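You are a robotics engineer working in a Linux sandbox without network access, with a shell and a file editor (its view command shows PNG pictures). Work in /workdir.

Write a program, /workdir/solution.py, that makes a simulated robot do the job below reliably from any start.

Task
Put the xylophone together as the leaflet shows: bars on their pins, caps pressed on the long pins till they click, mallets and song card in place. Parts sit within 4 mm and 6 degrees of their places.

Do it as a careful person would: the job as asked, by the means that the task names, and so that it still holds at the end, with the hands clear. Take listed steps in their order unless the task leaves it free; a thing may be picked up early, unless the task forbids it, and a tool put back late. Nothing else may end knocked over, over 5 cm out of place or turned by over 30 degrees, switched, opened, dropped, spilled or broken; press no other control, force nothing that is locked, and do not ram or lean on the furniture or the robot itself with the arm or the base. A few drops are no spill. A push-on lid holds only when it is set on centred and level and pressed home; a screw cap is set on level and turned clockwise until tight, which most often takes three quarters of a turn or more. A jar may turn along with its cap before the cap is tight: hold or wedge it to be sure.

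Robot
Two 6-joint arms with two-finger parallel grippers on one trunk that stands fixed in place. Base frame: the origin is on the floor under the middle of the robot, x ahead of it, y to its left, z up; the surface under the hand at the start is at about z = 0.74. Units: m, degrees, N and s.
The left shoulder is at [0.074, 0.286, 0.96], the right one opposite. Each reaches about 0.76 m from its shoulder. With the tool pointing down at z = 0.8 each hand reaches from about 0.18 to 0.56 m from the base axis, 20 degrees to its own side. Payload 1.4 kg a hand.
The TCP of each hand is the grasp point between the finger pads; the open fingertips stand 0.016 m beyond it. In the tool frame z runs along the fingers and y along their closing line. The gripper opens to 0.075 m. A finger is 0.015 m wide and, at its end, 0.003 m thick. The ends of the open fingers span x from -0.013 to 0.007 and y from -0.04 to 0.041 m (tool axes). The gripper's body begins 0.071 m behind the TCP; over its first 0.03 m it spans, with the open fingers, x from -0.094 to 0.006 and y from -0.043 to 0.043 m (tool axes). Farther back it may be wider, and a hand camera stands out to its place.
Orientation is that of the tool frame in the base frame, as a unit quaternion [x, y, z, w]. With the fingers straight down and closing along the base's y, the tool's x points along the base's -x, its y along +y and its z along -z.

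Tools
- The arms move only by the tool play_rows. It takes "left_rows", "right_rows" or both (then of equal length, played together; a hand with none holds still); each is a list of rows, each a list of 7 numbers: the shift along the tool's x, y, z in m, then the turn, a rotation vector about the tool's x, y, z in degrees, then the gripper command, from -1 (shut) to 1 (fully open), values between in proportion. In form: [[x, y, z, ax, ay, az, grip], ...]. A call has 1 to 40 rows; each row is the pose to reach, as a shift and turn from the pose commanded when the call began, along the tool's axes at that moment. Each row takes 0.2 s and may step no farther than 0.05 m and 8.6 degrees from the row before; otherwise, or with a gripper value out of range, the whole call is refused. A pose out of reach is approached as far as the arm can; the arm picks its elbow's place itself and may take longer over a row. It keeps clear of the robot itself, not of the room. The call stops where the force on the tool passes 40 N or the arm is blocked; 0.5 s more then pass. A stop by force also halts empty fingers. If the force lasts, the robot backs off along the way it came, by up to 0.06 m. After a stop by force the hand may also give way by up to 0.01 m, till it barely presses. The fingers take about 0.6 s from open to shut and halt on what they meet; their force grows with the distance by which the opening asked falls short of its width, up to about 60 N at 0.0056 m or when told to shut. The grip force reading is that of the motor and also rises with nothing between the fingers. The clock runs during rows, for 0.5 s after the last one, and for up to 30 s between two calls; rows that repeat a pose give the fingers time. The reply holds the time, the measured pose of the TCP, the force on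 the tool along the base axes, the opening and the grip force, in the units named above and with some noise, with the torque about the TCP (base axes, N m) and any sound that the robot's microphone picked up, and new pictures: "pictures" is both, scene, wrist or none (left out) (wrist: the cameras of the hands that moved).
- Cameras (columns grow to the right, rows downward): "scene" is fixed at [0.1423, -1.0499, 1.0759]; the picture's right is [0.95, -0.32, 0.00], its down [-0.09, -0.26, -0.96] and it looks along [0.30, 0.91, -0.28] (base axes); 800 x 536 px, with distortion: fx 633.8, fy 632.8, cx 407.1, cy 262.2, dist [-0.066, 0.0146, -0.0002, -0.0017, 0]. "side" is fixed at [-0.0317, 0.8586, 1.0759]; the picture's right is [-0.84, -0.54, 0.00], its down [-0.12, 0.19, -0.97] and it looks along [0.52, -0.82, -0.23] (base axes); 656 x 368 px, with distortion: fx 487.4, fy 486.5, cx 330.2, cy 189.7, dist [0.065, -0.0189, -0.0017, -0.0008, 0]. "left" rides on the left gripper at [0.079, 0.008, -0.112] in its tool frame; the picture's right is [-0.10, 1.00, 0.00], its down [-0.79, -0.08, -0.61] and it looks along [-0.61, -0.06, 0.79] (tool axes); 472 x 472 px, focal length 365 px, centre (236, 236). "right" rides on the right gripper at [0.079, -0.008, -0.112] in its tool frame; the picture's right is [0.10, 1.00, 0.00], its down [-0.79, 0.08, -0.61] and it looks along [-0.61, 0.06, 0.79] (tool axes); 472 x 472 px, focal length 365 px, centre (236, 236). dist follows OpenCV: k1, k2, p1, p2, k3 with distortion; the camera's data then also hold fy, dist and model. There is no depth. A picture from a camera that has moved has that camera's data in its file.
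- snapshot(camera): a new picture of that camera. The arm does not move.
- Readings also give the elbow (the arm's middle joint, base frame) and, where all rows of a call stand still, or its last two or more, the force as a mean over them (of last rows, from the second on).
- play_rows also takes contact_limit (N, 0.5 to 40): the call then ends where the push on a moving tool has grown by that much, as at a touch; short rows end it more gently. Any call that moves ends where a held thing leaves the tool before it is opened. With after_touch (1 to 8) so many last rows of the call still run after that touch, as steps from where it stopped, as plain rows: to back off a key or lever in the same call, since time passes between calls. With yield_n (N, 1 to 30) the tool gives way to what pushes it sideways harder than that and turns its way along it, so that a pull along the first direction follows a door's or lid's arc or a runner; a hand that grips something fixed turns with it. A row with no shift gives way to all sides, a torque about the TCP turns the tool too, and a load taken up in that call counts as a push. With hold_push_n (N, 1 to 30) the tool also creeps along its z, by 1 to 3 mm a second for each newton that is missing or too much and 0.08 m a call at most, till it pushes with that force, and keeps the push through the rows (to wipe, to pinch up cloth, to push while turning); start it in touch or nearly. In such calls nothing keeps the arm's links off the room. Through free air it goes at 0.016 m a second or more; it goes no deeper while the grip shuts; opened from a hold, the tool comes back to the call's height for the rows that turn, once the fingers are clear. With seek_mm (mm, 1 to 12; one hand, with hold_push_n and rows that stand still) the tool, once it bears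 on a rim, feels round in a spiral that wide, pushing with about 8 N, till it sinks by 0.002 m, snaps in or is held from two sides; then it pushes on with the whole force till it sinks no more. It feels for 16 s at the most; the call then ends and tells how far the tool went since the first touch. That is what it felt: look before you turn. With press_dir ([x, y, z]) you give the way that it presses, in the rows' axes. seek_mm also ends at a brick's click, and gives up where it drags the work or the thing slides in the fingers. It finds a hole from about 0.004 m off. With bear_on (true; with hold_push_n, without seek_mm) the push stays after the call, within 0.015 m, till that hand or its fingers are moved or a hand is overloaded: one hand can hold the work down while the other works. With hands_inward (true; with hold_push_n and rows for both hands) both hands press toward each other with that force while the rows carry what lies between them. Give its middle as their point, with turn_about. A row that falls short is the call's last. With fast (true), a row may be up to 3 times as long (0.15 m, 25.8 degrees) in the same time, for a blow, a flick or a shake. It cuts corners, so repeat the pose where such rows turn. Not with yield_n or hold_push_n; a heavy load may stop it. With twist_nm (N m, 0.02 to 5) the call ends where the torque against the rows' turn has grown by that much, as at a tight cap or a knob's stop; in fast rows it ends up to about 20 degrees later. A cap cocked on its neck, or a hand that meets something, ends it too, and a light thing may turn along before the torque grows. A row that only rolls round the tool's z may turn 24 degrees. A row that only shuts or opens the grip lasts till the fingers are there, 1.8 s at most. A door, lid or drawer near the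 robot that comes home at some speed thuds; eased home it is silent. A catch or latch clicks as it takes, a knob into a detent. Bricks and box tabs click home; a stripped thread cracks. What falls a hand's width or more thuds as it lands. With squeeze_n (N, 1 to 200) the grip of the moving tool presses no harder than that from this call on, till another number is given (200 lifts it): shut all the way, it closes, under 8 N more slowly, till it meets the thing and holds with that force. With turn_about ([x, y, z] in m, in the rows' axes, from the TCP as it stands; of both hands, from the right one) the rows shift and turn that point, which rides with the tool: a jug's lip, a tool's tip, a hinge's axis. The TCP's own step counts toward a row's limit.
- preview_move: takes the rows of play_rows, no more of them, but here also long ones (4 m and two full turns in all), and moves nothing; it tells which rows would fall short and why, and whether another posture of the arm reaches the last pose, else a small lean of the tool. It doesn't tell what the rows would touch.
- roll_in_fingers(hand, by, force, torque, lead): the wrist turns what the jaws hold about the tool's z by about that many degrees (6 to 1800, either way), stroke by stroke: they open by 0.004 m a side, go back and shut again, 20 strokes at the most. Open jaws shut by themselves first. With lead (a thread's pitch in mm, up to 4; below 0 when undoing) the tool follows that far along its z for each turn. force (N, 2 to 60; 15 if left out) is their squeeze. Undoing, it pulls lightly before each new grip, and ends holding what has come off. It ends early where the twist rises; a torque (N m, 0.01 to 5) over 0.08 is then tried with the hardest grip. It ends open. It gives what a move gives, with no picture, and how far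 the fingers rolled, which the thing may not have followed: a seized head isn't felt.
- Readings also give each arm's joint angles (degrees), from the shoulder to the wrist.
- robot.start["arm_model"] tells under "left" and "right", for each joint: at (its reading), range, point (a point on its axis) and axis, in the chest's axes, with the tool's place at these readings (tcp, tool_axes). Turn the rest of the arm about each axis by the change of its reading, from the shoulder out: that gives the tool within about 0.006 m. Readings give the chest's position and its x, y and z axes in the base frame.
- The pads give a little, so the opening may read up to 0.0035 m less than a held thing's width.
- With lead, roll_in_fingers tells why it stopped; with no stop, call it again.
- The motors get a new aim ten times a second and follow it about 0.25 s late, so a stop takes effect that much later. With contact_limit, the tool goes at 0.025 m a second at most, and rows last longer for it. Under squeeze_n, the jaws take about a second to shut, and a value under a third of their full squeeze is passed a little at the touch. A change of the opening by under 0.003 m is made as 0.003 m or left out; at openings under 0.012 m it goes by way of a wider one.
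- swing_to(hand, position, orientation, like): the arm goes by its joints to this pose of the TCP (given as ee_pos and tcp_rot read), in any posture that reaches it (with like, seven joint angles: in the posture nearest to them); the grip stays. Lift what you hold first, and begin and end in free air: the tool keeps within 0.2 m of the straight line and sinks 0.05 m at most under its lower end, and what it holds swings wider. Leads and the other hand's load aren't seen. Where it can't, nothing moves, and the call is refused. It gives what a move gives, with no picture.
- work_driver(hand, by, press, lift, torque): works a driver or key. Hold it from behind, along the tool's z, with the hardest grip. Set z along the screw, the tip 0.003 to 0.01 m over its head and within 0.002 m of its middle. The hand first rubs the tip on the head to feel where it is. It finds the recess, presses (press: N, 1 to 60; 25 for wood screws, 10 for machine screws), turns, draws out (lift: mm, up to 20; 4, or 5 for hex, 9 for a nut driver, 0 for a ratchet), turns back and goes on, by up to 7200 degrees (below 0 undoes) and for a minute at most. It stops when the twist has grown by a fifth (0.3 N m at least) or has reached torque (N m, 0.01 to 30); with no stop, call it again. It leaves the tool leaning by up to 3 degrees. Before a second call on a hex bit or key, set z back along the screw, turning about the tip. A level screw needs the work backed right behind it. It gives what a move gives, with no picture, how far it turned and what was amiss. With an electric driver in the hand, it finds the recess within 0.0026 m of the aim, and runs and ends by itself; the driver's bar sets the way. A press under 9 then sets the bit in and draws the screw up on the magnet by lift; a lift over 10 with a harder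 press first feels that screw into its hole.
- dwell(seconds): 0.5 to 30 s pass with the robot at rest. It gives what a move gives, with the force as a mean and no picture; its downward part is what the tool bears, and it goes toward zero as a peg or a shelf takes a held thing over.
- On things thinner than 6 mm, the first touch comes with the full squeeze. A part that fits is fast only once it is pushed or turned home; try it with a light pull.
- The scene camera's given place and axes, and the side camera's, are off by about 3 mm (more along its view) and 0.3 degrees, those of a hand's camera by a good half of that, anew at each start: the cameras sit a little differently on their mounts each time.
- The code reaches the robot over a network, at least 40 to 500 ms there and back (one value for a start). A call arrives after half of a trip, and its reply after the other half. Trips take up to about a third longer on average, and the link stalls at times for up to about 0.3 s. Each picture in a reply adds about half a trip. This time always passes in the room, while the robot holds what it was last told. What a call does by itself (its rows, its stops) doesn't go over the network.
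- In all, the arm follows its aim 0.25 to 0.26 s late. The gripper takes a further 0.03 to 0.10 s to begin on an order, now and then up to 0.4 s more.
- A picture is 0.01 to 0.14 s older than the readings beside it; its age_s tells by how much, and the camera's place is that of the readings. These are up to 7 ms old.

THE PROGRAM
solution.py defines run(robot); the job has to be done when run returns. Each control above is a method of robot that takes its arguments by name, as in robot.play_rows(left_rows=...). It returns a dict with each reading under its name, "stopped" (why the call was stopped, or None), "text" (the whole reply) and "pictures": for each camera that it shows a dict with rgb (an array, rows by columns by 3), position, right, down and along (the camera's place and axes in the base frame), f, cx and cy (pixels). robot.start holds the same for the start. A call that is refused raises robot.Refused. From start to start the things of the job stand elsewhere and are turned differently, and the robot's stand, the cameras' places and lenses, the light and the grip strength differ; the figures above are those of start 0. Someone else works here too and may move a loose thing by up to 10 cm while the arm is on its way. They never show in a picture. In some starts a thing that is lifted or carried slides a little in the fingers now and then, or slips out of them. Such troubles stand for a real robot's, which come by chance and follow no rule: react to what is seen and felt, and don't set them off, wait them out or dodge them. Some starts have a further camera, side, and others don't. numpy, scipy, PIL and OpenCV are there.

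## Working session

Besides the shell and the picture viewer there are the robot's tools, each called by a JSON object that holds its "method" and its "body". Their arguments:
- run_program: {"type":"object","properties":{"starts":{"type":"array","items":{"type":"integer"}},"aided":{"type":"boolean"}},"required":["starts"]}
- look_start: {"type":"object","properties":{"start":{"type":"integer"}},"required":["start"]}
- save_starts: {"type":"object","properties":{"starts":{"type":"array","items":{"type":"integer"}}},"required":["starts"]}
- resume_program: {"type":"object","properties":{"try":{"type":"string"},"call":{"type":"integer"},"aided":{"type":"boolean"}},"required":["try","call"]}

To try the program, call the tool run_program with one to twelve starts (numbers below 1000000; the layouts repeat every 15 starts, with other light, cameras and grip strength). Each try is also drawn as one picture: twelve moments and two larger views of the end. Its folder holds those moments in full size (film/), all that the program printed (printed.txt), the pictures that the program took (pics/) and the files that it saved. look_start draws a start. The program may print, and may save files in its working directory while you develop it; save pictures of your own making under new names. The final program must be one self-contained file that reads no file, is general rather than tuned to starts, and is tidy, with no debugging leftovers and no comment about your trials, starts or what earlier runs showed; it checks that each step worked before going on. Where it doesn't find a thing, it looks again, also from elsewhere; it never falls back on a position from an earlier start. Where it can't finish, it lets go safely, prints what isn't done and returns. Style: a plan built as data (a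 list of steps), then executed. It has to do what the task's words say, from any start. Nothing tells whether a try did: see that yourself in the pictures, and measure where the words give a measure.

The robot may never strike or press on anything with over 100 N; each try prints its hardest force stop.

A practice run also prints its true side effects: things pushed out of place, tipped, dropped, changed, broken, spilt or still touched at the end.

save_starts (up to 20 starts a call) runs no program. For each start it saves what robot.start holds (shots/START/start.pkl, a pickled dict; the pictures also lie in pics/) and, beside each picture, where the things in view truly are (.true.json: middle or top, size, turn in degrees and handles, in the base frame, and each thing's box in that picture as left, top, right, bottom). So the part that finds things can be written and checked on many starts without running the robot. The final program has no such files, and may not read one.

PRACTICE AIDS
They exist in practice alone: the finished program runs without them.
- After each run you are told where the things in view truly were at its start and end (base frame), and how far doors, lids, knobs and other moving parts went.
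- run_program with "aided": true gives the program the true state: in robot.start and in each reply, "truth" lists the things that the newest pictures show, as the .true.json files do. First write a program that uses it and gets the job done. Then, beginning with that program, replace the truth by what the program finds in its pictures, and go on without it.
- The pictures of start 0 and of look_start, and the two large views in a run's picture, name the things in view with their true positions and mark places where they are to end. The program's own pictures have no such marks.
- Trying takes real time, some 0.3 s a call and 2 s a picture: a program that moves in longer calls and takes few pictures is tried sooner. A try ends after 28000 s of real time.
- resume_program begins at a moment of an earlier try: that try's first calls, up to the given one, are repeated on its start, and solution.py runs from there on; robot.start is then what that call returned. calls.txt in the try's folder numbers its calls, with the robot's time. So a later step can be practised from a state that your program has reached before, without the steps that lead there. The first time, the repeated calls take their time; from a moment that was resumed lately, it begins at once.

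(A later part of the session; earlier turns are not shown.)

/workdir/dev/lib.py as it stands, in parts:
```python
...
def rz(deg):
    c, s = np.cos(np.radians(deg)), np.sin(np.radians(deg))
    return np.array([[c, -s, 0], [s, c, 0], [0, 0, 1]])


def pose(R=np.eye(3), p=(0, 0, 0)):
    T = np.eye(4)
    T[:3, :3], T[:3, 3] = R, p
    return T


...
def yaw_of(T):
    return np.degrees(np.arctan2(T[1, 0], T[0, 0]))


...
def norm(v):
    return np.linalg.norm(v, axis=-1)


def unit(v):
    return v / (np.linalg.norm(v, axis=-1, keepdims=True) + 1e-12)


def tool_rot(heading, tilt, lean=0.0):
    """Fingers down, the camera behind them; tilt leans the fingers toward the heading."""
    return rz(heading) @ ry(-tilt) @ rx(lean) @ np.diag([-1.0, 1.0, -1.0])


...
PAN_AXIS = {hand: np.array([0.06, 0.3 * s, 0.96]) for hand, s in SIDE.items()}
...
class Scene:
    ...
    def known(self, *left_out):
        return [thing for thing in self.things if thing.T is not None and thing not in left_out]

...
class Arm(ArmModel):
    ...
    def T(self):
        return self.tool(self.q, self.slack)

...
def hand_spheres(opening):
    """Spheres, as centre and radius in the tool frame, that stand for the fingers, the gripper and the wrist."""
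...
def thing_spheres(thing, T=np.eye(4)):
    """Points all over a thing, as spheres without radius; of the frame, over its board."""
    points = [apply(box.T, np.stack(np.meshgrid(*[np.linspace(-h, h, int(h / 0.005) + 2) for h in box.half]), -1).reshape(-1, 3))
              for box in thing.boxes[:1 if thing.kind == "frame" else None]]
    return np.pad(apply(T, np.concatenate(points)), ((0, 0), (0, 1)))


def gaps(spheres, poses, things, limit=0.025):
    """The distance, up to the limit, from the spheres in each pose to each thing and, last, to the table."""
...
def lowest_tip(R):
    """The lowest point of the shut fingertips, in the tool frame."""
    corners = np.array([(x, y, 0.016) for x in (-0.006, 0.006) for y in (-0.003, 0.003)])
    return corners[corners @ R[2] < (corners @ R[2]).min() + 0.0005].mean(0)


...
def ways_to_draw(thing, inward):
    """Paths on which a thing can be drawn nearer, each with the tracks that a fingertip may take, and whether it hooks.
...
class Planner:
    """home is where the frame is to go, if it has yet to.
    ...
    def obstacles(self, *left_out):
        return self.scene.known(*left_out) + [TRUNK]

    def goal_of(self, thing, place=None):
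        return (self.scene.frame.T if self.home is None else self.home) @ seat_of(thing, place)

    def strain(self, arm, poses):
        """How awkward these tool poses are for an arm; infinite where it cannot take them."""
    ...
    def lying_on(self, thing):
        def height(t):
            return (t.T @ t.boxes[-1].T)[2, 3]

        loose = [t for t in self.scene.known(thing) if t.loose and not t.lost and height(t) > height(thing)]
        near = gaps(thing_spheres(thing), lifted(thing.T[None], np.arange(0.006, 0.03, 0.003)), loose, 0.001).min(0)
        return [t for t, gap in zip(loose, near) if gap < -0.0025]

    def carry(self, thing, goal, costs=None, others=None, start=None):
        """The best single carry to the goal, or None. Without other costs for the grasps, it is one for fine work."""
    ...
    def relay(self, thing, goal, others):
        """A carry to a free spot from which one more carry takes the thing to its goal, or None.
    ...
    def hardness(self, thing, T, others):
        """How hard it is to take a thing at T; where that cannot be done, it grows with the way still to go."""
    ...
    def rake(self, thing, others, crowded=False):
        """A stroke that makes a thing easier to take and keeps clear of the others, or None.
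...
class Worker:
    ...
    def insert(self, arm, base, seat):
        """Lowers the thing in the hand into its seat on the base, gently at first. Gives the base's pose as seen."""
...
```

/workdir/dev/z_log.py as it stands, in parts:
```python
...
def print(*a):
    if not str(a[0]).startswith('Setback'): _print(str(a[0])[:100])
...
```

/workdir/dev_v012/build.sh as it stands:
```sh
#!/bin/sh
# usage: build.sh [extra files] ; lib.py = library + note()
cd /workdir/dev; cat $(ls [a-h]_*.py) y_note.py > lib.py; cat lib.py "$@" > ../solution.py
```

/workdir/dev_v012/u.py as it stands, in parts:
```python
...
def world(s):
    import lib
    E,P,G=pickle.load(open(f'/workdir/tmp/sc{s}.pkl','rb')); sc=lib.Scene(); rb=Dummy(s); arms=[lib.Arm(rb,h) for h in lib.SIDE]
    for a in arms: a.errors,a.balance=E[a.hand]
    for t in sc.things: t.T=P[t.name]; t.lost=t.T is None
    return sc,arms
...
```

```bash
cd /workdir; cat dev/g_skills.py dev/h_run.py
```

```text
# ----------------------------------------------------------------------------- the work

# Places of the left hand, as x, y, z, heading and tilt, from which its camera covers its half of the table.
SURVEY = [(0.21, 0.53, 0.97, -5, -5), (0.26, 0.42, 0.95, -5, 20), (0.32, 0.48, 0.96, -70, -5), (0.38, 0.6, 0.98, -70, -20),
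          (0.49, 0.52, 0.93, -10, 20), (0.52, 0.47, 0.95, 30, 20), (0.54, 0.41, 0.94, 5, 20), (0.54, 0.29, 0.94, -20, 20),
          (0.52, 0.18, 0.92, -20, 20), (0.46, 0.16, 0.95, -90, 15), (0.26, 0.25, 0.98, -45, 5), (0.37, 0.1, 1.01, 85, -20),
          (0.21, 0.03, 0.93, 20, 20)]
# How far over its seat a part first meets the frame, and how hard the fingers hold it.
ENTRY = {"bar": LONG_PIN_TOP - FELT_TOP, "cap": LONG_PIN_TOP - CAP_SEAT, "mallet": 0.0097, "card": 0.0137}
SQUEEZE = {"bar": 200, "cap": 45, "mallet": 200, "card": 35, "frame": 200}
PRESSES = (8, 13, 18, 23, 28, 32)
# Offsets in mm, along and across the hand's heading, for one try after another at seating a part.
NUDGES = [(0, 0), (0, 0), (1.5, 0), (-1.5, 0), (0, 1.2), (0, -1.2), (3, 0), (-3, 0)]
NEARBY = np.array([0.003, 0.003, 0.0012, 0.004, 0.004, 0.02])
FRAME_NEARBY = np.array([0.002, 0.002, 0.001, 0.003, 0.003, 0.008])
SEATED = {"bar": np.array([0.002, 0.002, 0.003, 0.02, 0.04, 0.02]), "mallet": np.array([0.004, 0.001, 0.002, 0.001, 0.02, 0.01]),
          "card": np.array([0.002, 0.0005, 0.003, 0.05, 0.03, 0.008])}
IN_HAND = np.array([0.002, 0.0015, 0.0015, 0.015, 0.03, 0.02])
SLID = np.array([0.005, 0.0015, 0.005, 0.03, 0.2, 0.03])
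PAD = np.array([0, 0, 0.012])
mm = lambda T: (vector6(T) * [1e3, 1e3, 1e3, 57.3, 57.3, 57.3]).round(1)  # dev
fs = lambda f: f and f'{f.seen}/{f.share:.2f}{"" if f.by_colour else "c"}({f.fine[0]}/{f.fine[1]})'  # dev


class Worker:
    def __init__(self, robot):
        self.arms = [Arm(robot, hand) for hand in SIDE]
        self.scene = Scene()
        self.planner = Planner(self.scene, self.arms)
        self.busy, self.move = None, None

    # Getting about and looking

    def use(self, arm):
        """Gets the other arm out of the way."""
        other = self.busy
        if other not in (None, arm):
            self.travel(other, PARK[other.hand])
        self.busy = arm

    def travel(self, arm, T):
        self.use(arm)
        if not arm.in_step:
            arm.swing(arm.q)
        arm.follow(self.planner.route(arm, arm.angles(T)))

    def sweep(self):
        """Pictures of the whole table."""
        looks = []
        self.use(None)
        for arm in self.arms:
            s, self.busy = SIDE[arm.hand], arm
            arm.grip = arm.grip if arm.held else -0.8
            for x, y, z, heading, tilt in SURVEY:
                arm.follow([inverse(arm.hand, pose(tool_rot(s * heading, tilt), (x, s * y, z)))])
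                looks.append(arm.look())
            self.use(None)
        return looks

    def look_at(self, arm, point, distances, count):
        """Pictures of a point, from places as unlike as can be."""
        sight = apply(MOUNT[arm.hand], np.outer(distances, unit(np.array([0, -0.3, 1]))))
        poses = np.array([pose(R, point - R @ s) for s in sight for heading in range(-130, 131, 26)
                          for R in (tool_rot(heading, tilt, lean) for tilt in (-15, 5, 25) for lean in (-20, 0, 20))])
        poses = poses[(self.planner.strain(arm, poses) < 1.6) & (poses[:, 2, 3] > 0.86) & (poses[:, 0, 3] < 0.6)]
        if len(poses):
            poses = poses[gaps(hand_spheres(0.075), poses, self.planner.obstacles(arm.held), 0.04).min(1) > 0.035]
        q, looks = inverse(arm.hand, poses) * (2, 2, 2, 2, 2, 1), []
        chosen = [np.argmin(norm(q - arm.q * (2, 2, 2, 2, 2, 1)))] if len(poses) else []
        while len(chosen) < min(count, len(q)):
            chosen.append(np.argmax(norm(q[:, None] - q[chosen]).min(1)))
        for k in sorted(chosen, key=lambda k: q[k, 5] * np.sign(-arm.q[5])):
            arm.grip = arm.grip if arm.held else -0.8
            self.travel(arm, poses[k])
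            looks.append(arm.look())
        return looks

    def find(self, thing):
        """Looks for a lost thing round where it last was, and then everywhere. Tells whether it was found."""
        looks = []
        if thing.T is not None:
            near = np.r_[thing.T[:2, 3], TABLE]
            for arm in sorted(self.arms, key=lambda arm: norm(PAN_AXIS[arm.hand] - near)):
                looks += self.look_at(arm, near, (0.28, 0.36, 0.44), 3)
                if looks and self.scene.locate(thing, looks):
                    note('found', thing.name, thing.T[:3, 3], round(yaw_of(thing.T)), thing.score)
                    return True
        if not self.scene.locate(thing, looks + self.sweep()) and thing.loose:
            thing.T = None
        note('found by sweep' if not thing.lost else 'NOT FOUND', thing.name, thing.T is not None and thing.T[:3, 3], thing.score)
        return not thing.lost

    def sight(self, thing, look):
        """Corrects the pose of a thing that the hand is about to touch."""
        fit = recognise(look, thing, thing.T, NEARBY, self.scene.in_front(thing))
        note('sight', thing.name, fs(fit), fit and mm(inv(thing.T) @ fit.T))
        if not fit:
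            thing.lose()
            raise Setback(f"the {thing.name} is not where it was")
        change = vector6(inv(thing.T) @ fit.T)
        self.scene.place(thing, fit.T)
        if norm(change[:3]) > 0.007 or norm(change[3:]) > 0.09:
            raise Setback(f"the {thing.name} has shifted")

    def sight_held(self, arm, look, goal):
        """Corrects the pose of the thing in the hand, and makes sure that it can still be brought to the goal."""
        thing, tool, A = arm.held, look.camera @ inv(arm.mount()), adjoint(inv(arm.first_hold) @ pose(p=PAD))
        if not arm.grips(thing):
            raise Setback(f"the {thing.name} has slipped out")
        firm, slid = (recognise(look, thing, tool @ arm.first_hold, A @ np.diag(s ** 2) @ A.T) for s in (IN_HAND, SLID))
        note('held', thing.name, *[x for f in (firm, slid) for x in (fs(f), f and mm(pose(p=-PAD) @ inv(tool) @ f.T @ inv(arm.first_hold) @ pose(p=PAD)))])
        share = max(firm.share if firm else 0, 0.55)
        has_slid = slid and share < 0.62 and slid.share > share + 0.14
        if has_slid or firm:
            arm.hold = inv(tool) @ (slid if has_slid else firm).T
        thing.T = tool @ arm.hold
        if has_slid: note('SLID', thing.name)  # dev
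        if has_slid and self.planner.leeway(arm, goal[None])[0] < 0.001:
            raise Setback(f"the {thing.name} has slid too far in the fingers")

    def fit_base(self, base, look, T):
        held = [arm.held for arm in self.arms if arm.held]
        fit = fit_thing(look, base, T, FRAME_NEARBY, (10, 5, 3, 2), self.scene.in_front(base) + held)
        note('base', fs(fit), fit and mm(inv(T) @ fit.T))
        return fit if fit and fit.share > 0.45 else None

    def sight_base(self, base, look, T):
        """The pose, near T, of the frame or the stand as this picture shows it."""
        fit = self.fit_base(base, look, T)
        if not fit:
            base.lose()
            raise Setback(f"the {base.name} is not where it was")
        return fit.T

    def offset(self, thing, looks):
        """How a seated part lies against its place, measured by the frame in the same pictures; None if it is not seen."""
        frame, spread, fits = self.scene.frame, SEATED[thing.kind], []
        for look in looks:
            base = self.fit_base(frame, look, frame.T)
            if base:
                look.camera = frame.T @ inv(base.in_camera)
                fits.append(recognise(look, thing, thing.T, spread, self.scene.in_front(thing)))
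                note('SEATED', thing.name, fs(fits[-1]), fits[-1] and mm(inv(thing.T) @ fits[-1].T))
        fits = list(filter(None, fits))
        if fits: note('OFFSET', thing.name, mm(inv(thing.T) @ fuse(thing.T, spread, fits, thing.T)))  # dev
        return vector6(inv(thing.T) @ fuse(thing.T, spread, fits, thing.T)) if fits else None

    def inspect(self, thing):
        """Looks whether a part lies in its seat. One that does not is loose again."""
        def in_place(offset):
            return offset is not None and norm(offset[:3]) < 0.003 and norm(offset[4:]) < 0.05

        arm, middle = self.busy or self.arms[0], (thing.T @ thing.boxes[-1].T)[:3, 3]
        if thing.kind == "bar" and in_place(self.offset(thing, [arm.look()])):
            return
        looks = []
        for arm in sorted(self.arms, key=lambda other: other is not arm):
            looks += self.look_at(arm, middle, (0.21, 0.25), 3)
            offset = self.offset(thing, looks)
            if offset is not None:
                break
        else:
            if self.scene.locate(thing, self.sweep()):
                thing.seat = None
            thing.lost = False
            raise Setback(f"the {thing.name} is not seen in its seat")
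        if not in_place(offset):
            thing.T, thing.seat = thing.T @ step6(offset), None
            raise Setback(f"the {thing.name} does not lie right in its seat")

    # Handling things

    def grasp(self, move):
        arm, thing, self.move = move.arm, move.thing, move
        note('GRASP', thing.name, arm.hand, thing.T[:3, 3], 'tilt', round(np.degrees(np.arccos(-move.poses[0][2, 2]))), 'cost', round(move.cost, 1), 'to', move.goal[:3, 3])
        self.use(arm)
        arm.grip = move.opening / 0.0375 - 1
        self.travel(arm, arm.raised(move.poses[0], 0.05))
        self.sight(thing, arm.look())
        thing.T = thing.T @ move.turn
        goal = thing.T @ move.grasp
        arm.glide(shifted(goal, UP * 0.025), rest=0)
        arm.glide(shifted(goal, UP * 0.006), step=0.005)
        arm.poise(goal, PAD, 0.0015)
        arm.lower(arm.landing(goal, PAD)[0][1])
        arm.set_grip(0, squeeze_n=SQUEEZE[thing.kind])
        note('shut', arm.opening, mm(inv(goal) @ arm.T))
        if not arm.grips(thing):
            arm.set_grip(move.opening)
            thing.lose()
            raise Setback(f"the fingers missed the {thing.name}")
        centred = step6(vector6(inv(arm.T) @ goal) * (1, 0, 1, 0, 1, 0))
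        arm.held, arm.hold = thing, centred @ inv(move.grasp)
        arm.first_hold = arm.hold

    def take(self, move):
        self.grasp(move)
        self.sight_held(move.arm, move.arm.look(), move.goal)
        move.arm.rise(0.05)

    def release(self, arm):
        """Eases off, opens the fingers as far as there is room, and lifts the hand."""
        opening = self.planner.room(arm.held, arm.T[None], self.planner.obstacles(arm.held))[0][0]
        arm.set_grip(0)
        arm.set_grip(opening)
        arm.held = None
        arm.rise(0.05)

    def put(self, arm, goal):
        """Lays the thing in the hand on the table."""
        thing = arm.held
        self.travel(arm, arm.raised(goal @ inv(arm.hold), 0.03))
        self.sight_held(arm, arm.look(), goal)
        arm.glide(shifted(goal, UP * 0.005) @ inv(arm.hold), step=0.006, rest=0)
        arm.glide(goal @ inv(arm.hold), (0, 0, -2.5), step=0.003)
        note('PUT', thing.name, mm(inv(goal) @ arm.T @ arm.hold))
        off = (arm.T @ arm.hold - goal)[:3, 3]
        if off[2] > 0.007:
            self.planner.blocked |= footprint(thing, 0.02, goal)
            raise Setback(f"something lies where the {thing.name} was to be put")
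        thing.T = shifted(goal, off * (1, 1, 0))
        self.release(arm)

    def line_up(self, arm, base, F, seat, nudge):
        """Looks and trims in turn till the thing in the hand will land on its seat. Gives the base's pose as seen."""
        turn_tolerance = 3.0 if arm.held.kind == "cap" else 0.5
        for _ in range(4):
            look = arm.look()
            self.sight_held(arm, look, F @ seat)
            F = self.sight_base(base, look, F)
            T = shifted(F @ seat, UP * ENTRY[arm.held.kind] + nudge) @ inv(arm.hold)
            lack, miss, turn, _ = arm.landing(T, arm.hold[:3, 3])
            note('line', round(miss * 1e3, 2), round(turn, 2), round(lack[1], 2))
            if miss < 0.0009 and turn < 1.4 * turn_tolerance and lack[1] > 0.1:
                break
            arm.poise(T, arm.hold[:3, 3], 0.0006, turn_tolerance)
        arm.lower(arm.landing(T, arm.hold[:3, 3])[0][1] + 0.5, 1)
        return F

    def insert(self, arm, base, seat):
        """Lowers the thing in the hand into its seat on the base, gently at first. Gives the base's pose as seen."""
        thing, F, depth = arm.held, levelled(base.T), ENTRY[arm.held.kind]
        self.travel(arm, arm.raised(F @ seat @ inv(arm.hold), depth + 0.025))
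        look = arm.look()
        self.sight_held(arm, look, F @ seat)
        F = self.sight_base(base, look, F)
        for along, across in NUDGES:
            arm.glide(shifted(F @ seat, UP * (depth + 0.007)) @ inv(arm.hold), step=0.005)
            heading = unit(-arm.T[:3, 0] * (1, 1, 0))
            nudge = 0.001 * (along * heading + across * np.cross(UP, heading))
            F = self.line_up(arm, base, F, seat, nudge)
            note('lowered', mm(inv(F @ seat) @ arm.T @ arm.hold))
            for height, force in ((depth - 0.007, 1.5), (0, 3)):
                arm.glide(shifted(F @ seat, UP * height + nudge) @ inv(arm.hold), (0, 0, -force), step=0.003, rest=2)
                lack = (inv(F @ seat) @ arm.T @ arm.hold)[2, 3]
                note('TRY', thing.name, (along, across), force, mm(inv(F @ seat) @ arm.T @ arm.hold))
                if lack > height + 0.004:
                    break
            else:
                return F
            note('MISS', thing.name); arm.look()  # dev
            arm.glide(shifted(arm.T, UP * (depth + 0.007 - lack)), step=0.004, rest=0)
        raise Setback(f"the {thing.name} does not go into its seat")

    def press_home(self, arm, T):
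        """Presses the cap in the hand down, harder and harder, till it clicks."""
        with suppress(Setback):
            for force in PRESSES:
                if "snap" not in arm.heard:
                    arm.glide(T @ inv(arm.hold), (0, 0, -force), step=0.003, rest=2)
                    note('press', force, arm.heard, mm(inv(T) @ arm.T @ arm.hold))
        if "snap" not in arm.heard:
            raise Setback(f"the {arm.held.name} does not click")

    def even_out(self, arm, T):
        """Slides the mallet in the hand along its cradles till it lies at T."""
        beyond = 0.0
        for _ in range(6):
            off = (inv(T) @ arm.T @ arm.hold)[0, 3]
            note('even', mm(inv(T) @ arm.T @ arm.hold))
            if abs(off) < 0.0012:
                break
            beyond -= 0.4 * off
            arm.glide(T @ pose(p=(beyond, 0, 0)) @ inv(arm.hold), (0, 0, -1), step=0.003, rest=2)

    def seat(self, move):
        """Puts the thing in the hand into its place on the frame."""
        arm, thing, frame = move.arm, move.thing, self.scene.frame
        seat, arm.heard = inv(frame.T) @ move.goal, ""
        F = self.insert(arm, frame, seat)
        if thing.kind == "cap":
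            self.press_home(arm, F @ seat)
        elif thing.kind == "mallet":
            self.even_out(arm, F @ seat)
        thing.seat = seat
        self.scene.place(frame, levelled(F))
        self.release(arm)

    def draw(self, stroke):
        """Draws a thing nearer with the shut fingertips."""
        arm, thing, before, self.move = stroke.arm, stroke.thing, stroke.thing.T, stroke
        note('STROKE', thing.name, arm.hand, 'hook' if stroke.hooked else 'press', thing.T[:3, 3], round(yaw_of(thing.T)), '->', stroke.path[-1][:3, 3], round(yaw_of(stroke.path[-1])))
        self.use(arm)
        arm.grip = -1.0
        self.travel(arm, arm.raised(stroke.poses[0], 0.045))
        self.sight(thing, arm.look())
        poses, press = thing.T @ inv(before) @ stroke.poses, 2.5 if stroke.hooked else 4.0
        arm.glide(shifted(poses[0], UP * 0.02), rest=0)
        arm.glide(shifted(poses[0], UP * 0.006), step=0.004)
        if not stroke.hooked:
            tip = lowest_tip(poses[0, :3, :3])
            arm.poise(poses[0], tip, 0.001, 8.0, 0.55)
            arm.lower(arm.landing(poses[0], tip)[0][1], press)
        else:
            arm.glide(poses[0], (0, 0, -press), step=0.002)
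        note('down', mm(inv(poses[0]) @ arm.T), (apply(arm.T, lowest_tip(poses[0, :3, :3])) - apply(poses[0], lowest_tip(poses[0, :3, :3]))) * 1e3); arm.look()  # dev
        thing.T = stroke.path[-1]
        thing.lose()
        for last, T in zip(poses, poses[1:]):
            arm.glide(T, press * (0.7 * unit((T - last)[:3, 3]) - UP), step=0.005, rest=0)
            note('drag', (apply(arm.T, lowest_tip(T[:3, :3])) - apply(T, lowest_tip(T[:3, :3]))) * 1e3)
            if (arm.T - T)[2, 3] < -0.008:
                break
        arm.rise(0.05)
        if self.find(thing) and np.abs(apply(thing.T, thing.boxes[-1].corners).max(0) - apply(before, thing.boxes[-1].corners).max(0)).max() < 0.005:
            raise Setback(f"the {thing.name} did not come along")

    def tow(self, move):
        """Slides the frame over the table, and finds it again."""
        arm, frame = move.arm, move.thing
        self.grasp(move)
        goal = move.goal @ inv(arm.hold)
        pull = 6 * unit((goal - arm.T)[:3, 3] * (1, 1, 0))
        for _ in range(3):
            arm.glide(goal, pull, np.cross((move.goal - goal)[:3, 3], pull) * UP)
            lag = (goal - arm.T)[:3, 3] * (1, 1, 0)
            note('towed', pull, mm(inv(move.goal) @ arm.T @ arm.hold))
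            if lag @ unit(pull) < 0.008:
                break
            pull += 150 * lag
        self.scene.place(frame, levelled(arm.T @ arm.hold))
        frame.lose()
        self.release(arm)
        if not self.find(frame) or norm((frame.T - move.goal)[:2, 3]) > 0.03:
            raise Setback("the frame did not come along")
        note('frame now', mm(inv(move.goal) @ frame.T))

    def make_way(self, wishes):
        """Makes one move toward one of these wishes. Tells whether there was one."""
        move = self.planner.next_move(wishes)
        if isinstance(move, Stroke):
            self.draw(move)
        elif move:
            self.take(move)
            self.put(move.arm, move.goal)
        return move is not None

    # After a setback

    def back_off(self):
        """Lets go of what is not to be lifted or has slipped out, and lifts the hand clear."""
        arm, scene = self.busy, self.scene
        thing = arm.held
        if thing:
            arm.set_grip(0)
        if thing and (thing is scene.frame or thing.seat is not None or not arm.grips(thing)):
            if thing.seat is None:
                scene.place(thing, levelled(arm.T @ arm.hold))
                thing.lose()
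                note('LET GO', thing.name, (arm.T @ arm.hold)[:3, 3], arm.opening)
            arm.held = None
            arm.set_grip(arm.opening + 0.016)
        if arm.T[2, 3] < TABLE + 0.11:
            arm.rise(0.05)

    def empty_hands(self):
        scene = self.scene
        for arm in self.arms:
            if arm.held is scene.card:
                self.insert(arm, scene.stand, flat(0, 0, 180 * (arm.T[:3, 0] @ scene.stand.T[:3, 0] > 0), 0.006))
                self.release(arm)
            elif arm.held:
                self.put(arm, self.planner.set_down(arm))

    def recover(self, thorough):
        """Gets the hands free and finds what is lost. To be thorough, it looks over the whole table again."""
        scene = self.scene
        self.planner.shunned += [self.move] * (self.move is not None)
        self.move = None
        if self.busy:
            self.back_off()
        if thorough:
            scene.locate_all(self.sweep(), [arm.held for arm in self.arms])
        for thing in scene.known():
            if thing.lost and not self.find(thing) and thing is scene.frame:
                raise Setback("the frame is nowhere to be seen")
        self.empty_hands()

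    # The steps of the plan

    def survey(self):
        for arm in self.arms[::-1]:
            arm.swing(arm.angles(PARK[arm.hand]))
        looks, scene = self.sweep(), self.scene
        scene.sketch(self.arms, looks)
        if scene.frame.lost:
            raise Setback("the frame is nowhere to be seen")
        for arm in self.arms:
            looks += self.look_at(arm, scene.frame.T[:3, 3], (0.27, 0.34, 0.42), 6)
        scene.calibrate_finely(self.arms, looks)
        scene.locate_all(looks)
        note('missing', [t.name for t in scene.things if t.lost])

    def settle_frame(self):
        """Clears a way and slides the frame to where the arms reach its free places. Tells whether it had to."""
        scene, planner, frame = self.scene, self.planner, self.scene.frame
        path = planner.best_home()
        note('HOME', frame.T[:3, 3], round(yaw_of(frame.T)), path[-1][:3, 3])
        if len(path) == 1:
            return False
        way = np.any([footprint(frame, 0.018, T) for T in path], 0)
        planner.home, planner.reserved = path[-1], way
        try:
            for _ in range(20):
                lying = [t for t in scene.known() if t.loose and (footprint(t) & way & ~footprint(frame, 0.018)).any()]
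                if not self.make_way([(thing, planner.goal_of(thing)) for thing in lying]):
                    break
        finally:
            planner.home, planner.reserved = None, np.zeros_like(way)
        move = not lying and planner.tow(path[-1])
        if not move:
            raise Setback("there is no way to slide the frame")
        self.tow(move)
        return True

    def install(self, kind, place):
        """Brings a part of this kind to the place with this number, and checks that it sits there."""
        planner = self.planner
        parts = [t for t in self.scene.parts if t.kind == kind and (kind != "bar" or t.index == place)]
        for _ in range(14):
            for part in parts:
                if part.seat is not None and norm((part.seat - seat_of(part, place))[:3, 3]) < 0.01:
                    return kind == "cap" or self.inspect(part)
            free = [t for t in parts if t.seat is None]
            if all(t.lost for t in free) and not self.find(free[0]):
                raise Setback(f"the {free[0].name} is nowhere to be seen")
            wishes = [(t, planner.goal_of(t, place)) for t in free if not t.lost]
            moves = [planner.direct(*wish) for wish in wishes]
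            if any(moves):
                move = min(filter(None, moves), key=lambda move: move.cost)
                self.take(move)
                self.seat(move)
            elif not self.make_way(wishes) and not self.settle_frame():
                break
        raise Setback(f"there is no way to bring a {kind} to its place")

    def withdraw(self):
        if self.busy:
            self.back_off()
        self.empty_hands()
        self.use(None)


# ----------------------------------------------------------------------------- the plan

PLAN = ([("look over the table", Worker.survey, ()), ("bring the frame within reach", Worker.settle_frame, ())]
        + [(f"put the {colour} bar on its pins", Worker.install, ("bar", i)) for i, colour in enumerate(COLOURS)]
        + [(f"press a cap on the {colour} bar's long pin", Worker.install, ("cap", i)) for i, colour in enumerate(COLOURS)]
        + [(f"lay the {which} mallet in its cradles", Worker.install, ("mallet", i)) for i, which in enumerate(("first", "second"))]
        + [("stand the song card in its slot", Worker.install, ("card", 0))])
TRIES = 9


def carry_out(worker, robot, words, skill, arguments):
    """Tries a step till it works, and tells whether it did."""
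    worker.planner.shunned = []
    for attempt in range(TRIES):
        try:
            if attempt:
                worker.recover(thorough=attempt % 3 == 0)
            skill(worker, *arguments)
            return True
        except (Setback, robot.Refused) as setback:
            note('SETBACK', words, setback)
            print(f"Setback: {setback}.")
    return False


def run(robot):
    worker, steps = Worker(robot), list(PLAN)
    while steps and carry_out(worker, robot, *steps[0]):
        save_state(worker, steps[0][0])  # dev
        steps.pop(0)
    save_state(worker, 'end')  # dev
    carry_out(worker, robot, "take the hands away", Worker.withdraw, ())
    print("Not done: " + "; ".join(words for words, _, _ in steps) + "." if steps else "The xylophone is put together.")
```

```bash
cd /workdir; cat dev/e_arm.py dev/d_scene.py; cat tmp/t12.py
```

```text
# ----------------------------------------------------------------------------- moving an arm

FRICTION = np.array([0.38, 0.34, 0.7, 0.8, 0.7, 0.7])
DROOP = np.array([0.0, 0.15, 0.15, 0.0, 0.0, 0.0])
RUN_UP = np.array([0.7, 0.8, 1.0, 1.3, 1.0, 1.0])
SHOULDER = np.eye(6)[1]
FINE_JOINTS = [0, 1, 3, 5]


class Setback(Exception):
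    """A step did not go as planned."""


class Arm(ArmModel):
    """One arm. q is what its joints read, aim is what they were last told; it has the thing held at the pose hold.

    first_hold is how the thing was taken.
    """

    def __init__(self, robot, hand):
        super().__init__(hand)
        self.robot, self.grip, self.held, self.hold, self.first_hold = robot, 1.0, None, None, None
        self.q = self.aim = np.delete(robot.start[hand + "_joint angles"], 2)
        self.in_step, self.heard = False, ""
        self.read(robot.start)

    def read(self, reply):
        q = np.delete(reply[self.hand + "_joint angles"], 2)
        J = np.radians(jacobian(self.hand, q)[:3])
        q = q + J.T @ np.linalg.solve(J @ J.T + 6e-6 * np.eye(3), reply[self.hand + "_ee_pos"] - forward(self.hand, q)[:3, 3])
        self.slack, self.q = np.clip(self.slack + (q - self.q) / 0.5, -1, 1), q
        self.reply, self.opening = reply, reply[self.hand + "_opening"]
        self.heard += str(reply.get("heard") or "")

    @property
    def T(self):
        return self.tool(self.q, self.slack)

    def look(self):
        return Look(self, self.robot.snapshot(camera=self.hand)["pictures"][self.hand], self.opening)

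    def swing(self, q):
        """Goes to these joint angles whatever the aim was, which also makes the aim known."""
        T = forward(self.hand, q)
        self.read(self.robot.swing_to(hand=self.hand, position=T[:3, 3].tolist(), like=np.insert(q, 2, 0).tolist(),
                                      orientation=Rot.from_matrix(T[:3, :3]).as_quat().tolist()))
        self.aim, self.in_step = q, not self.reply["stopped"]

    def rows_between(self, a, b):
        move = jacobian(self.hand, (a + b) / 2) @ np.radians(b - a)
        return max(norm(move[:3]) / 0.036, np.degrees(norm(move[3:])) / 7, np.abs(b - a).max() / 7)

    def play(self, path, **options):
        """Takes the aim through these joint angles, in a row each or more."""
        aims = [self.aim]
        for q in path:
            aims += list(np.linspace(aims[-1], q, int(self.rows_between(aims[-1], q)) + 2)[1:])
        for first in range(1, len(aims), 22):
            origin, part = inv(forward(self.hand, self.aim)), aims[first:first + 22]
            moves = [vector6(origin @ forward(self.hand, q)) for q in part]
            rows = [[*move[:3].tolist(), *np.degrees(move[3:]).tolist(), self.grip] for move in moves]
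            self.read(self.robot.play_rows(**{self.hand + "_rows": rows}, **options))
            short = re.search(r"out of reach\D*(\d+)", self.reply["text"])
            self.aim = self.q if self.reply["stopped"] else aims[first + int(short[1]) - 2] if short else part[-1]
            if self.reply["stopped"] or short:
                self.in_step = False
                raise Setback(f"the {self.hand} arm was stopped: {self.reply['stopped'] or 'out of reach'}")

    def aim_for(self, q, way=0.0, force=(0, 0, 0), torque=(0, 0, 0)):
        """The aim at which the joints, coming this way, rest at q while the tool pushes with this force."""
        friction = FRICTION + 0.1 * SHOULDER * np.abs(gravity_torque(self.hand, q))
        load = jacobian(self.hand, q).T @ np.r_[force, torque]
        return q + friction * np.clip(way, -1, 1) - DROOP + np.degrees(load / STIFFNESS)

    def follow(self, corners):
        """Goes through these joint angles at an even pace, easing in and out."""
        corners = np.array([self.q, *corners])
        marks = np.r_[0, np.cumsum([self.rows_between(a, b) + 1e-6 for a, b in zip(corners, corners[1:])])]
        pace = np.r_[0.5, np.ones(int(marks[-1] / 0.85)), 0.5, 0.2]
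        points = np.array([np.interp(np.r_[0, np.cumsum(pace)] / pace.sum() * marks[-1], marks, c) for c in corners.T]).T
        ways = np.diff(points, axis=0) / pace[:, None] / 0.3
        self.play([self.aim_for(q, way) for q, way in zip(points[1:], ways)])

    def glide(self, T, force=(0, 0, 0), torque=(0, 0, 0), step=0.008, rest=1):
        """Moves the tool straight to the pose T."""
        start, goal = self.T, self.angles(T, self.slack)
        if not margin(goal) > 0:
            raise Setback(f"the {self.hand} arm cannot reach there")
        move = vector6(inv(start) @ T)
        shares = np.linspace(0, 1, int(max(norm(move[:3]) / step, norm(move[3:]) / 0.05)) + 2)
        points = [self.angles(start @ step6(move * s), self.slack) for s in shares]
        aims = [self.aim_for(q, (goal - self.q) / 0.4, force, torque) for q in points if margin(q) > 0]
        self.play(aims + aims[-1:] * rest)

    def grips(self, thing):
        return 0.5 * WIDTH[thing.kind] - 0.0005 < self.opening < WIDTH[thing.kind] + 0.004

    def rise(self, height):
        self.glide(self.raised(self.T, height), step=0.012, rest=0)

    def raised(self, T, height, pull=0.0):
        """The pose T lifted, and drawn toward the shoulder as far as it takes to be in reach."""
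        inward = unit((PAN_AXIS[self.hand] - T[:3, 3]) * (1, 1, 0))
        for extra in np.arange(0, 0.2, 0.005):
            lifted = shifted(T, UP * height + inward * (pull + extra))
            if self.angles(lifted)[2] > min(40, self.angles(T)[2]):
                break
        return lifted

    def set_grip(self, opening, **options):
        """Opens or shuts the fingers while the joints stay at ease."""
        self.grip = float(np.clip(opening / 0.0375 - 1, -1, 1))
        self.play([self.aim_for(self.q)] * 4, **options)

    def landing(self, T, point, turn_tolerance=0.0):
        """What the fine joints lack for the tool to head about as in T, with this point of it where T has it.

        Also gives by how much the point would miss, sideways, and the heading, if only the shoulder went on.
        """
        now = self.T
        J = np.radians(jacobian(self.hand, self.q + self.bend(self.q, self.slack)))
        J = np.r_[J[:3] + np.cross(J[3:].T, now[:3, :3] @ point).T, J[5:]][:, FINE_JOINTS]
        miss = np.r_[apply(T, point) - apply(now, point), rotvec(T[:3, :3] @ now[:3, :3].T)[2]]
        lack = np.zeros(6)
        lack[FINE_JOINTS] = np.linalg.solve(J, miss * (1, 1, 1, abs(miss[3]) > np.radians(turn_tolerance)))
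        miss = miss - J[:, 1] * miss[2] / J[2, 1]
        return lack, norm(miss[:2]), abs(np.degrees(miss[3])), np.abs(lack[FINE_JOINTS]) * norm(J[:2].T)

    def poise(self, T, point, tolerance, turn_tolerance=2.0, gap=0.7):
        """Trims the joints till lowering the shoulder, by about gap degrees, will land the tool's point as in T.

        The joints stick and slip, so each trim takes a run-up, and is tried till it comes out close enough.
        """
        bias = np.zeros(6)
        for attempt in range(14):
            lack, miss, turn, shares = self.landing(T, point, 0.7 * turn_tolerance)
            if miss < tolerance * (1 + 0.05 * attempt) and turn < turn_tolerance and lack[1] > 0.25:
                break
            lack[1] -= gap
            moving = np.zeros(6, bool)
            moving[FINE_JOINTS] = (shares[0] > 0.6 * tolerance, abs(lack[1]) > gap - 0.25,
                                   shares[2] > 0.6 * tolerance, turn > 0.7 * turn_tolerance)
            moving[3] |= not moving.any()
            goal = self.q + lack * moving
            back = np.minimum(goal - RUN_UP * moving, self.q)
            end = self.aim_for(goal + bias * moving, 1.0 * moving)
            self.play([self.aim_for(back, -1.0 * (back < self.q))] * 2 + [self.aim_for(back, 1.0 * moving), end, end])
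            bias += 0.4 * np.clip(goal - self.q, -0.6, 0.6) * moving
        if attempt > 3: note('poise', attempt, round(miss * 1e3, 2), round(turn, 2), lack.round(2))

    def lower(self, degrees, force=0.0):
        """Turns the shoulder alone, which takes the tool down; what it meets there gets about this force."""
        load = np.degrees(-force * jacobian(self.hand, self.q)[2, 1] / STIFFNESS[1])
        first, last = (self.aim_for(self.q + SHOULDER * d, SHOULDER) for d in (0, degrees + load))
        self.play([*np.linspace(first, last, int((degrees + load) / 0.4) + 2), last])

# ----------------------------------------------------------------------------- finding the things

ON_TABLE = np.array([0.01, 0.01, 0.0003, 0.002, 0.002, 0.1])
RESTING = {"mallet": np.array([0.01, 0.01, 0.008, 0.001, 0.12, 0.1]),
           "cap": np.array([0.005, 0.005, 0.0005, 0.002, 0.002, 0.001]),
           "card": np.array([0.002, 0.0006, 0.0005, 0.035, 0.002, 0.01])}


def fuse(start, spread, fits, T):
    """The pose that suits all fits best, from T on. It is expected at start, give or take the spread."""
    for scale in (1000.0, 100.0, 20.0):
        H = np.diag(spread ** -2)
        gradient = H @ vector6(inv(start) @ T)
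        for fit in fits:
            miss, weight = vector6(inv(fit.T) @ T), fit_weight(fit)
            fit.miss = miss @ weight @ miss
            weight = weight / (1 + fit.miss / scale)
            H, gradient = H + weight, gradient + weight @ miss
        T = T @ step6(-np.linalg.solve(H, gradient))
    return T


def refine(thing, T, spread, looks, others):
    """The pose near T that suits all pictures best, and the fits that agree with it."""
    start, fits = T, []
    looks = [look for look in looks if norm(look.camera[:3, 3] - T[:3, 3]) < 0.58]
    loose = np.hypot(spread, [0.001] * 3 + [0.003] * 3)
    for reaches in ((12, 6, 3), (6, 3)):
        fits = [fit_thing(look, thing, T, loose, reaches, others) for look in looks]
        fits = [fit for fit in fits if fit and fit.share > 0.4 and fit.seen >= 10]
        T = fuse(start, spread, fits, T)
    return T, [fit for fit in fits if fit.miss < 60]


class Scene:
    """All that stands on the table."""

    def __init__(self):
        self.frame, self.card = make_frame(), make_card()
        self.stand, self.rack, self.leaflet = make_stand(), make_rack(), make_leaflet()
        self.bars = [make_bar(i) for i in range(8)]
        self.caps = [make_cap(i) for i in range(8)]
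        self.mallets = [make_mallet(i) for i in range(2)]
        self.parts = [*self.bars, *self.caps, *self.mallets, self.card]
        self.things = [self.frame, *self.bars, *self.mallets, self.stand, self.card, self.rack, self.leaflet, *self.caps]

    def known(self, *left_out):
        return [thing for thing in self.things if thing.T is not None and thing not in left_out]

    def place(self, thing, T):
        """Notes where a thing is. What sits on the frame goes with it."""
        thing.T = T
        for part in self.parts:
            if part.seat is not None:
                part.T = self.frame.T @ part.seat

    def taken(self, things, grow=0.0):
        return np.any([np.zeros(GRID_SHAPE, bool)] + [footprint(t, grow) for t in things if not t.lost], 0)

    def in_front(self, thing):
        """The things that may hide this one."""
        kinds = {"frame": ("bar", "cap", "mallet", "card"), "bar": ("mallet", "card")}.get(thing.kind, ("card",))
        return [t for t in self.known(thing) if t.kind in kinds and not t.lost
                and (t.kind == "mallet" or thing.kind != "frame" or t.seat is not None)]

    def rested(self, mallet, T):
        """A mallet's pose T, let down onto the table and the bars that lie under it."""
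        level, along = levelled(T), np.linspace(0, HANDLE_END, 50)
        under, points = np.zeros(len(along), bool), apply(level, np.outer(along, (1, 0, 0)) + 0.005 * UP)
        for bar in self.bars:
            if bar.T is not None:
                under |= bar.boxes[0].distance(apply(inv(bar.T), points)) < 0
        slopes = np.linspace(-0.2, 0.2, 201)
        balls = (BAR_HEIGHT * under + np.where(along < 0, HANDLE_RADIUS, BALL_RADIUS) - np.outer(slopes, along)).max(1)
        k = np.argmin(balls + slopes * MALLET_BALANCE + 0.02 * np.abs(slopes - T[2, 0]))
        return level @ pose(ry(-np.degrees(slopes[k])), balls[k] * UP)

    def guesses(self, thing, looks, tops):
        """Likely poses of a thing with their scores, from its pattern as seen from above. tops caches the views."""
        def seen(height, *materials):
            if height not in tops:
                tops[height] = TopView(looks, height)
            return tops[height].of(*materials)

        solid = [t for t in self.known(thing) if t.kind in ("frame", "fixture")]
        allowed = ~self.taken(solid)
        if thing is self.frame:
            bars = [bar for bar in self.bars if bar.seat is not None]
            layers = [(seen(0.011, "warm", "felt", *(COLOURS[bar.index] for bar in bars)), thing.boxes[0], 0.015, 0.5)]
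            layers += [(seen(FELT_TOP, "felt"), box, 0.02, 0.25) for box in thing.boxes[1:3]]
            layers += [(seen(0.045, COLOURS[bar.index]), Box(bar.seat[:3, 3], bar.boxes[0].half, 90), 0.012, 0.2)
                       for bar in bars[:1] + bars[-1:]]
            return search_shape(layers, range(0, 360, 4) if thing.T is None else yaw_of(thing.T) + np.arange(-60, 61, 4))
        if thing.kind == "bar":
            layer = seen(0.008, COLOURS[thing.index])
            layer[~allowed | self.taken(self.mallets)] = 0
            return search_shape([(layer, thing.boxes[0], 0.012, 1.0)], range(0, 180, 6), allowed, 2)
        if thing.kind == "mallet":
            ball, handle = seen(0.014, "red"), seen(0.014, "wood")
            others = self.taken([m for m in self.mallets if m is not thing], 0.003)
            handle[~allowed | others], ball[~allowed | others] = -0.5, -1
            found = search_shape([(ball, Box((0, 0, 0), [0.008] * 3), 0.014, 0.5), (handle, thing.boxes[1], 0.012, 0.5)],
                                 range(0, 360, 4), allowed, 2)
            return [(score, shifted(T, UP * 0.013)) for score, T in found]
        if thing.kind == "cap":
            if "caps" not in tops:
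                tops["caps"] = cv2.GaussianBlur(cap_evidence(looks), (0, 0), 0.8)
            layer = tops["caps"] * ~self.taken(solid + [c for c in self.caps if c is not thing], 0.005)
            layer *= (norm(CELLS - (0.1, 0.1)) < 0.85) & (CELLS[..., 0] > 0.19)
            cell = np.unravel_index(layer.argmax(), GRID_SHAPE)
            return [(3 * layer[cell], flat(*CELLS[cell]))]
        if thing is self.card:
            return [(1.0, shifted(self.stand.T, UP * 0.006))] if self.stand.T is not None else []
        if thing is self.leaflet:
            layer = seen(0.0, "white")
            foot = [(layer, Box((0.01, 0, 0), (0.01, 0.21, 1)), 0, 1.0), (layer, Box((-0.012, 0, 0), (0.01, 0.21, 1)), 0, -0.7)]
            ends = [(layer, Box((0.006, y, 0), (0.006, 0.012, 1)), 0, -0.15) for y in (-0.23, 0.23)]
            return search_shape(foot + ends, range(-12, 13, 2), (CELLS[..., 0] > 0.55) & (CELLS[..., 0] < 0.84))
        layer = seen(0.008, "warm")
        layer[self.taken(self.known(thing), 0.004)] = -0.5
        allowed &= norm(CELLS - (0.3, 0.1)) < 0.7
        return search_shape([(layer, thing.boxes[0], 0.015, 1.0)], range(0, 180, 4), allowed, 2)

    def locate(self, thing, looks, tops=None):
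        """Looks for a thing anywhere in these pictures. Sets its pose and tells whether it was found."""
        found, before, tops = [], thing.T, {} if tops is None else tops
        if thing is self.card:
            self.locate(self.stand, looks, tops)
        for score, T in self.guesses(thing, looks, tops):
            if score > 0.25 and not thing.outlines:
                found.append((score, T))
            elif score > 0.25:
                self.place(thing, T)
                T, fits = refine(thing, T, RESTING.get(thing.kind, ON_TABLE), looks, self.in_front(thing))
                if fits and thing.kind == "mallet":
                    T, fits = refine(thing, self.rested(thing, T), ON_TABLE, looks, self.in_front(thing))
                found += [(score * sum(fit.seen * fit.share for fit in fits), T)] * bool(fits)
        thing.score = [round(s) for s, _ in found]  # dev
        self.place(thing, max(found, key=lambda pair: pair[0])[1] if found else before)
        thing.lost = not found
        return bool(found)

    def calibrate_roughly(self, arms, looks):
        """A first calibration, on the bars that single pictures show whole."""
        fits = []
        for bar in self.bars[1:]:
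            own = [fit for look in looks for fit in first_bar_fits(look, [bar])]
            if own:
                places = np.array([fit.T[:2, 3] for fit in own])
                middle = own[np.argmin(norm(places[:, None] - places).sum(1))].T
                bar.T = flat(*middle[:2, 3], yaw_of(middle))
                for fit in own:
                    if abs(wrap(yaw_of(fit.T) - yaw_of(middle))) > 90:
                        half_turn = pose(rz(180))
                        fit.in_camera = fit.in_camera @ half_turn
                        fit.information = adjoint(half_turn) @ fit.information @ adjoint(half_turn)
                fits += [fit for fit in own if norm(fit.T[:2, 3] - middle[:2, 3]) < 0.1]
        self.adjust(arms, looks, fits)

    def calibrate_finely(self, arms, looks):
        """Calibrates on all that the pictures show of the frame and the bars."""
        for reaches, size in (((14, 7, 4), 0.01), ((5, 3), 0.004)):
            fits = [fit_thing(look, thing, thing.T, [size] * 3 + [3 * size] * 3, reaches, self.in_front(thing))
                    for look in looks for thing in [self.frame] + self.bars
                    if thing.T is not None and norm(thing.T[:3, 3] - look.camera[:3, 3]) < 0.55]
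            self.adjust(arms, looks, [fit for fit in fits if fit and fit.share > 0.5 and fit.seen > 20])

    def adjust(self, arms, looks, fits):
        self.fits = fits  # dev
        calibrate(arms, fits)
        for look in looks:
            look.camera = look.arm.camera(look.q, look.slack)

    def sketch(self, arms, looks):
        """Calibrates the arms roughly and finds about where the frame and the bars are."""
        for arm in arms:
            balance_colours(arm, looks)
        self.calibrate_roughly(arms, looks)
        tops = {}
        for thing in [self.frame] + self.bars:
            score, T = self.guesses(thing, looks, tops)[0]
            thing.T, thing.lost = (T, False) if score > 0.25 else (None, True)

    def locate_all(self, looks, held=()):
        """Finds anew all things that are not held and do not sit on the frame."""
        things = [t for t in (self.frame, self.leaflet, *self.mallets, *self.bars, self.rack, self.card, *self.caps)
                  if t.seat is None and t not in held]
        tops = {}
        for thing in things:
            thing.lost |= thing.kind in ("cap", "mallet")
        for thing in things:
            self.locate(thing, looks, tops)
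import sys,time; sys.path.insert(0,'/workdir/dev')
from u import *; from lib import *
def do(m,log):
    t=m.thing
    if isinstance(m,Stroke):
        R=m.poses[0]; log.append(f"{'HOOK' if m.hooked else 'PRESS'}({t.name} {t.T[:2,3].round(2)} {yaw_of(t.T):.0f} n{len(m.path)} tilt{np.degrees(np.arccos(-R[2,2])):.0f} {m.arm.hand[0]})"); t.T=m.path[-1]
    else:
        log.append(f"relay({t.name} {m.arm.hand[0]} {m.cost:.1f})"); t.T=m.goal
for s in map(int,sys.argv[1:]):
    t0=time.time(); sc,arms=world(s); pl=Planner(sc,arms); log=[]
    path=pl.best_home(); log.append(f'home {sc.frame.T[:2,3].round(2)}->{path[-1][:2,3].round(2)} ({time.time()-t0:.0f}s)')
    if len(path)>1:
        pl.home=path[-1]; pl.reserved=np.any([footprint(sc.frame,0.018,T) for T in path],0)
        for _ in range(20):
            way=[t for t in sc.known() if t.loose and (footprint(t)&pl.reserved&~footprint(sc.frame,0.018)).any()]
            if not way: break
            m=next(filter(None,(pl.advance(t,pl.goal_of(t)) for t in way)),None)
            if not m: log.append('STUCK '+way[0].name); break
            do(m,log)
        m=pl.tow(pl.home); log.append(f'tow {m.arm.hand} {m.grasp[:2,3].round(2)} {m.cost:.1f}'); sc.frame.T=pl.home; pl.home=None; pl.reserved[:]=False
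    for things,place in [([b],b.index) for b in sc.bars]+[(sc.caps,i) for i in range(8)]+[(sc.mallets,i) for i in range(2)]+[([sc.card],0)]:
        for _ in range(10):
            free=[t for t in things if t.seat is None]
            ms=[m for m in (pl.direct(t,pl.goal_of(t,place)) for t in free) if m]
            if ms:
                m=min(ms,key=lambda m:m.cost); m.thing.T=m.goal; m.thing.seat=inv(sc.frame.T)@m.goal
                log.append(f'{m.thing.name.split()[0][:4]}{place}:{m.arm.hand[0]}{m.cost:.1f}/{np.degrees(np.arccos(-(m.goal@m.grasp)[2,2])):.0f}'); break
            m=next(filter(None,(pl.advance(t,pl.goal_of(t,place)) for t in free)),None)
            if not m:
                path=pl.best_home()
                if len(path)>1:
                    m=pl.tow(path[-1]); log.append(f'RETOW {path[-1][:2,3].round(2)} {m.arm.hand} {m.grasp[:2,3].round(2)} {m.cost:.1f} {m.opening}'); sc.place(sc.frame,path[-1]); continue
                log.append('STUCK '+free[0].name); break
            do(m,log)
        else: log.append('LOOP')
    print(s,f'[{time.time()-t0:.0f}s]',' '.join(log),flush=True)
```

```bash
cd /workdir; cd dev; ./build.sh z_log.py; cd ..; python tmp/t12.py 12; cat > tmp/v5.py <<'E'
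import sys; sys.path.insert(0,'/workdir/dev')
from u import *; import lib; from lib import *
sc,arms=world(12); pl=Planner(sc,arms); m=sc.mallets[0]
others=pl.obstacles(m); fixed=[t for t in others if not t.loose]
print([ (t.name,t.T[:2,3].round(3)) for t in sc.known() if norm(t.T[:2,3]-m.T[:2,3])<0.25])
print(pl.hardness(m,m.T,fixed), pl.rake(m,fixed), pl.rake(m,others))
c=sc.caps[0]
for c in sc.caps:
    if norm(c.T[:2,3]-m.T[:2,3])<0.2: print(c.name, pl.lying_on(c), pl.relay(c,pl.goal_of(c),pl.obstacles(c)), pl.carry(c,pl.goal_of(c)), pl.hardness(c,c.T,pl.obstacles(c)), pl.hardness(c,c.T,fixed), pl.rake(c,pl.obstacles(c)))
E
python tmp/v5.py
```

```text
12 [17s] home [0.55 0.15]->[0.39 0.12] (4s) relay(cap 4 l 0.0) relay(cap 5 l 0.0) tow left [ 0.03 -0.09] -0.0 red0:l0.4/20 STUCK orange bar yell2:l0.3/20 gree3:r2.9/30 teal4:l1.3/10 blue5:r2.2/20 purp6:l1.3/10 pink7:r1.5/20 cap0:l0.0/10 cap1:l0.0/10 cap2:l0.6/10 cap3:l0.2/10 cap4:r1.1/30 cap5:r0.8/20 cap6:r1.0/30 relay(cap 6 r 5.6) cap7:r0.3/10 mall0:r0.0/10 STUCK mallet 1 song0:l0.8/20
[('orange bar', array([ 0.579, -0.234])), ('green bar', array([ 0.507, -0.182])), ('blue bar', array([ 0.569, -0.459])), ('pink bar', array([ 0.523, -0.108])), ('mallet 1', array([ 0.647, -0.249])), ('mallet rack', array([ 0.546, -0.306])), ('cap 1', array([ 0.613, -0.159])), ('cap 2', array([ 0.429, -0.233])), ('cap 6', array([ 0.708, -0.146]))]
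66.35572995459104 <lib.Stroke object at 0x7f9a38cf12b0> None
cap 1 [] <lib.Move object at 0x7f9a38c97890> None 0.7963495747888363 0.7963495747888363 None
cap 6 [] <lib.Move object at 0x7f9a38cae190> None 5.628708934577871 5.628708934577871 None
```

```bash
cd /workdir; cat > tmp/v5.py <<'E'
import sys; sys.path.insert(0,'/workdir/dev')
from u import *; import lib; from lib import *
sc,arms=world(12); pl=Planner(sc,arms); m=sc.mallets[0]; thing=m
for c in sc.caps: c.T=None
others=pl.obstacles(m); fixed=[t for t in others if not t.loose]
arm=arms[1]; inward=unit((PAN_AXIS['right']-m.T[:3,3])*(1,1,0)); hand=hand_spheres(0)
print(m.T.round(3), pl.rake(m,others))
bearing = np.degrees(np.arctan2(-inward[1], -inward[0]))
for path,tracks,hooked in ways_to_draw(m,inward):
    near=gaps(thing_spheres(m),path,others,.015)[:,:-1]; bad=~(near>=np.minimum(near[0]-.001,.008)).all(0)
    shapes = [(tool_rot(bearing + turn, tilt) @ rz(roll), abs(turn) / 50 + tilt / 30 + abs(roll) / 60)
                      for turn in (0, -25, 25) for tilt in (20, 32, 43, 50, 58, 65) for roll in (0, -40, 40, -70, 70)]
    poses = np.array([[pose(R, point - R @ lowest_tip(R)) for point in track] for track in tracks for R, _ in shapes])
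    cost = pl.strain(arm, poses).max(1)
    ok=np.flatnonzero(np.isfinite(cost))
    a=[(gaps(hand, poses[k], others)[:, :-1].min() > 0.006 , gaps(hand[hand[:, 2] < -0.04], poses[k], []).min() > 0.007, gaps(hand, poses[k, :1], [thing])[0, 0] > 0.003) for k in ok]
    print(len(path),tracks[0][0].round(3),round(yaw_of(path[-1])),[t.name for t,b in zip(others,bad) if b],round(pl.hardness(m,path[-1],fixed),1),len(ok),np.sum(a,0),np.all(a,-1).sum())
E
python tmp/v5.py
```

```text
[[-0.023  1.     0.003  0.647]
 [-0.995 -0.023  0.095 -0.249]
 [ 0.096 -0.001  0.995  0.76 ]
 [ 0.     0.     0.     1.   ]] None
4 [ 0.668 -0.121  0.74 ] -75 [] 67.3 177 [74 96 34] 25
5 [ 0.668 -0.121  0.74 ] -69 ['green bar', 'mallet rack'] 65.3 177 [70 96 34] 24
6 [ 0.668 -0.121  0.74 ] -64 ['green bar', 'mallet rack'] 2.1 177 [53 96 34] 23
7 [ 0.668 -0.121  0.74 ] -58 ['orange bar', 'green bar', 'mallet rack'] 0.9 177 [15 96 34] 11
8 [ 0.668 -0.121  0.74 ] -53 ['orange bar', 'green bar', 'mallet rack'] 0.5 177 [ 0 96 34] 0
4 [ 0.666 -0.234  0.74 ] -108 [] 2.5 208 [  0 127   1] 0
5 [ 0.666 -0.234  0.74 ] -113 ['green bar'] 1.5 208 [  0 127   1] 0
6 [ 0.666 -0.234  0.74 ] -119 ['green bar'] 1.1 208 [  0 127   1] 0
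7 [ 0.666 -0.234  0.74 ] -124 ['green bar'] 0.9 208 [  0 127   1] 0
8 [ 0.666 -0.234  0.74 ] -130 ['green bar'] 0.9 208 [  0 127   1] 0
```

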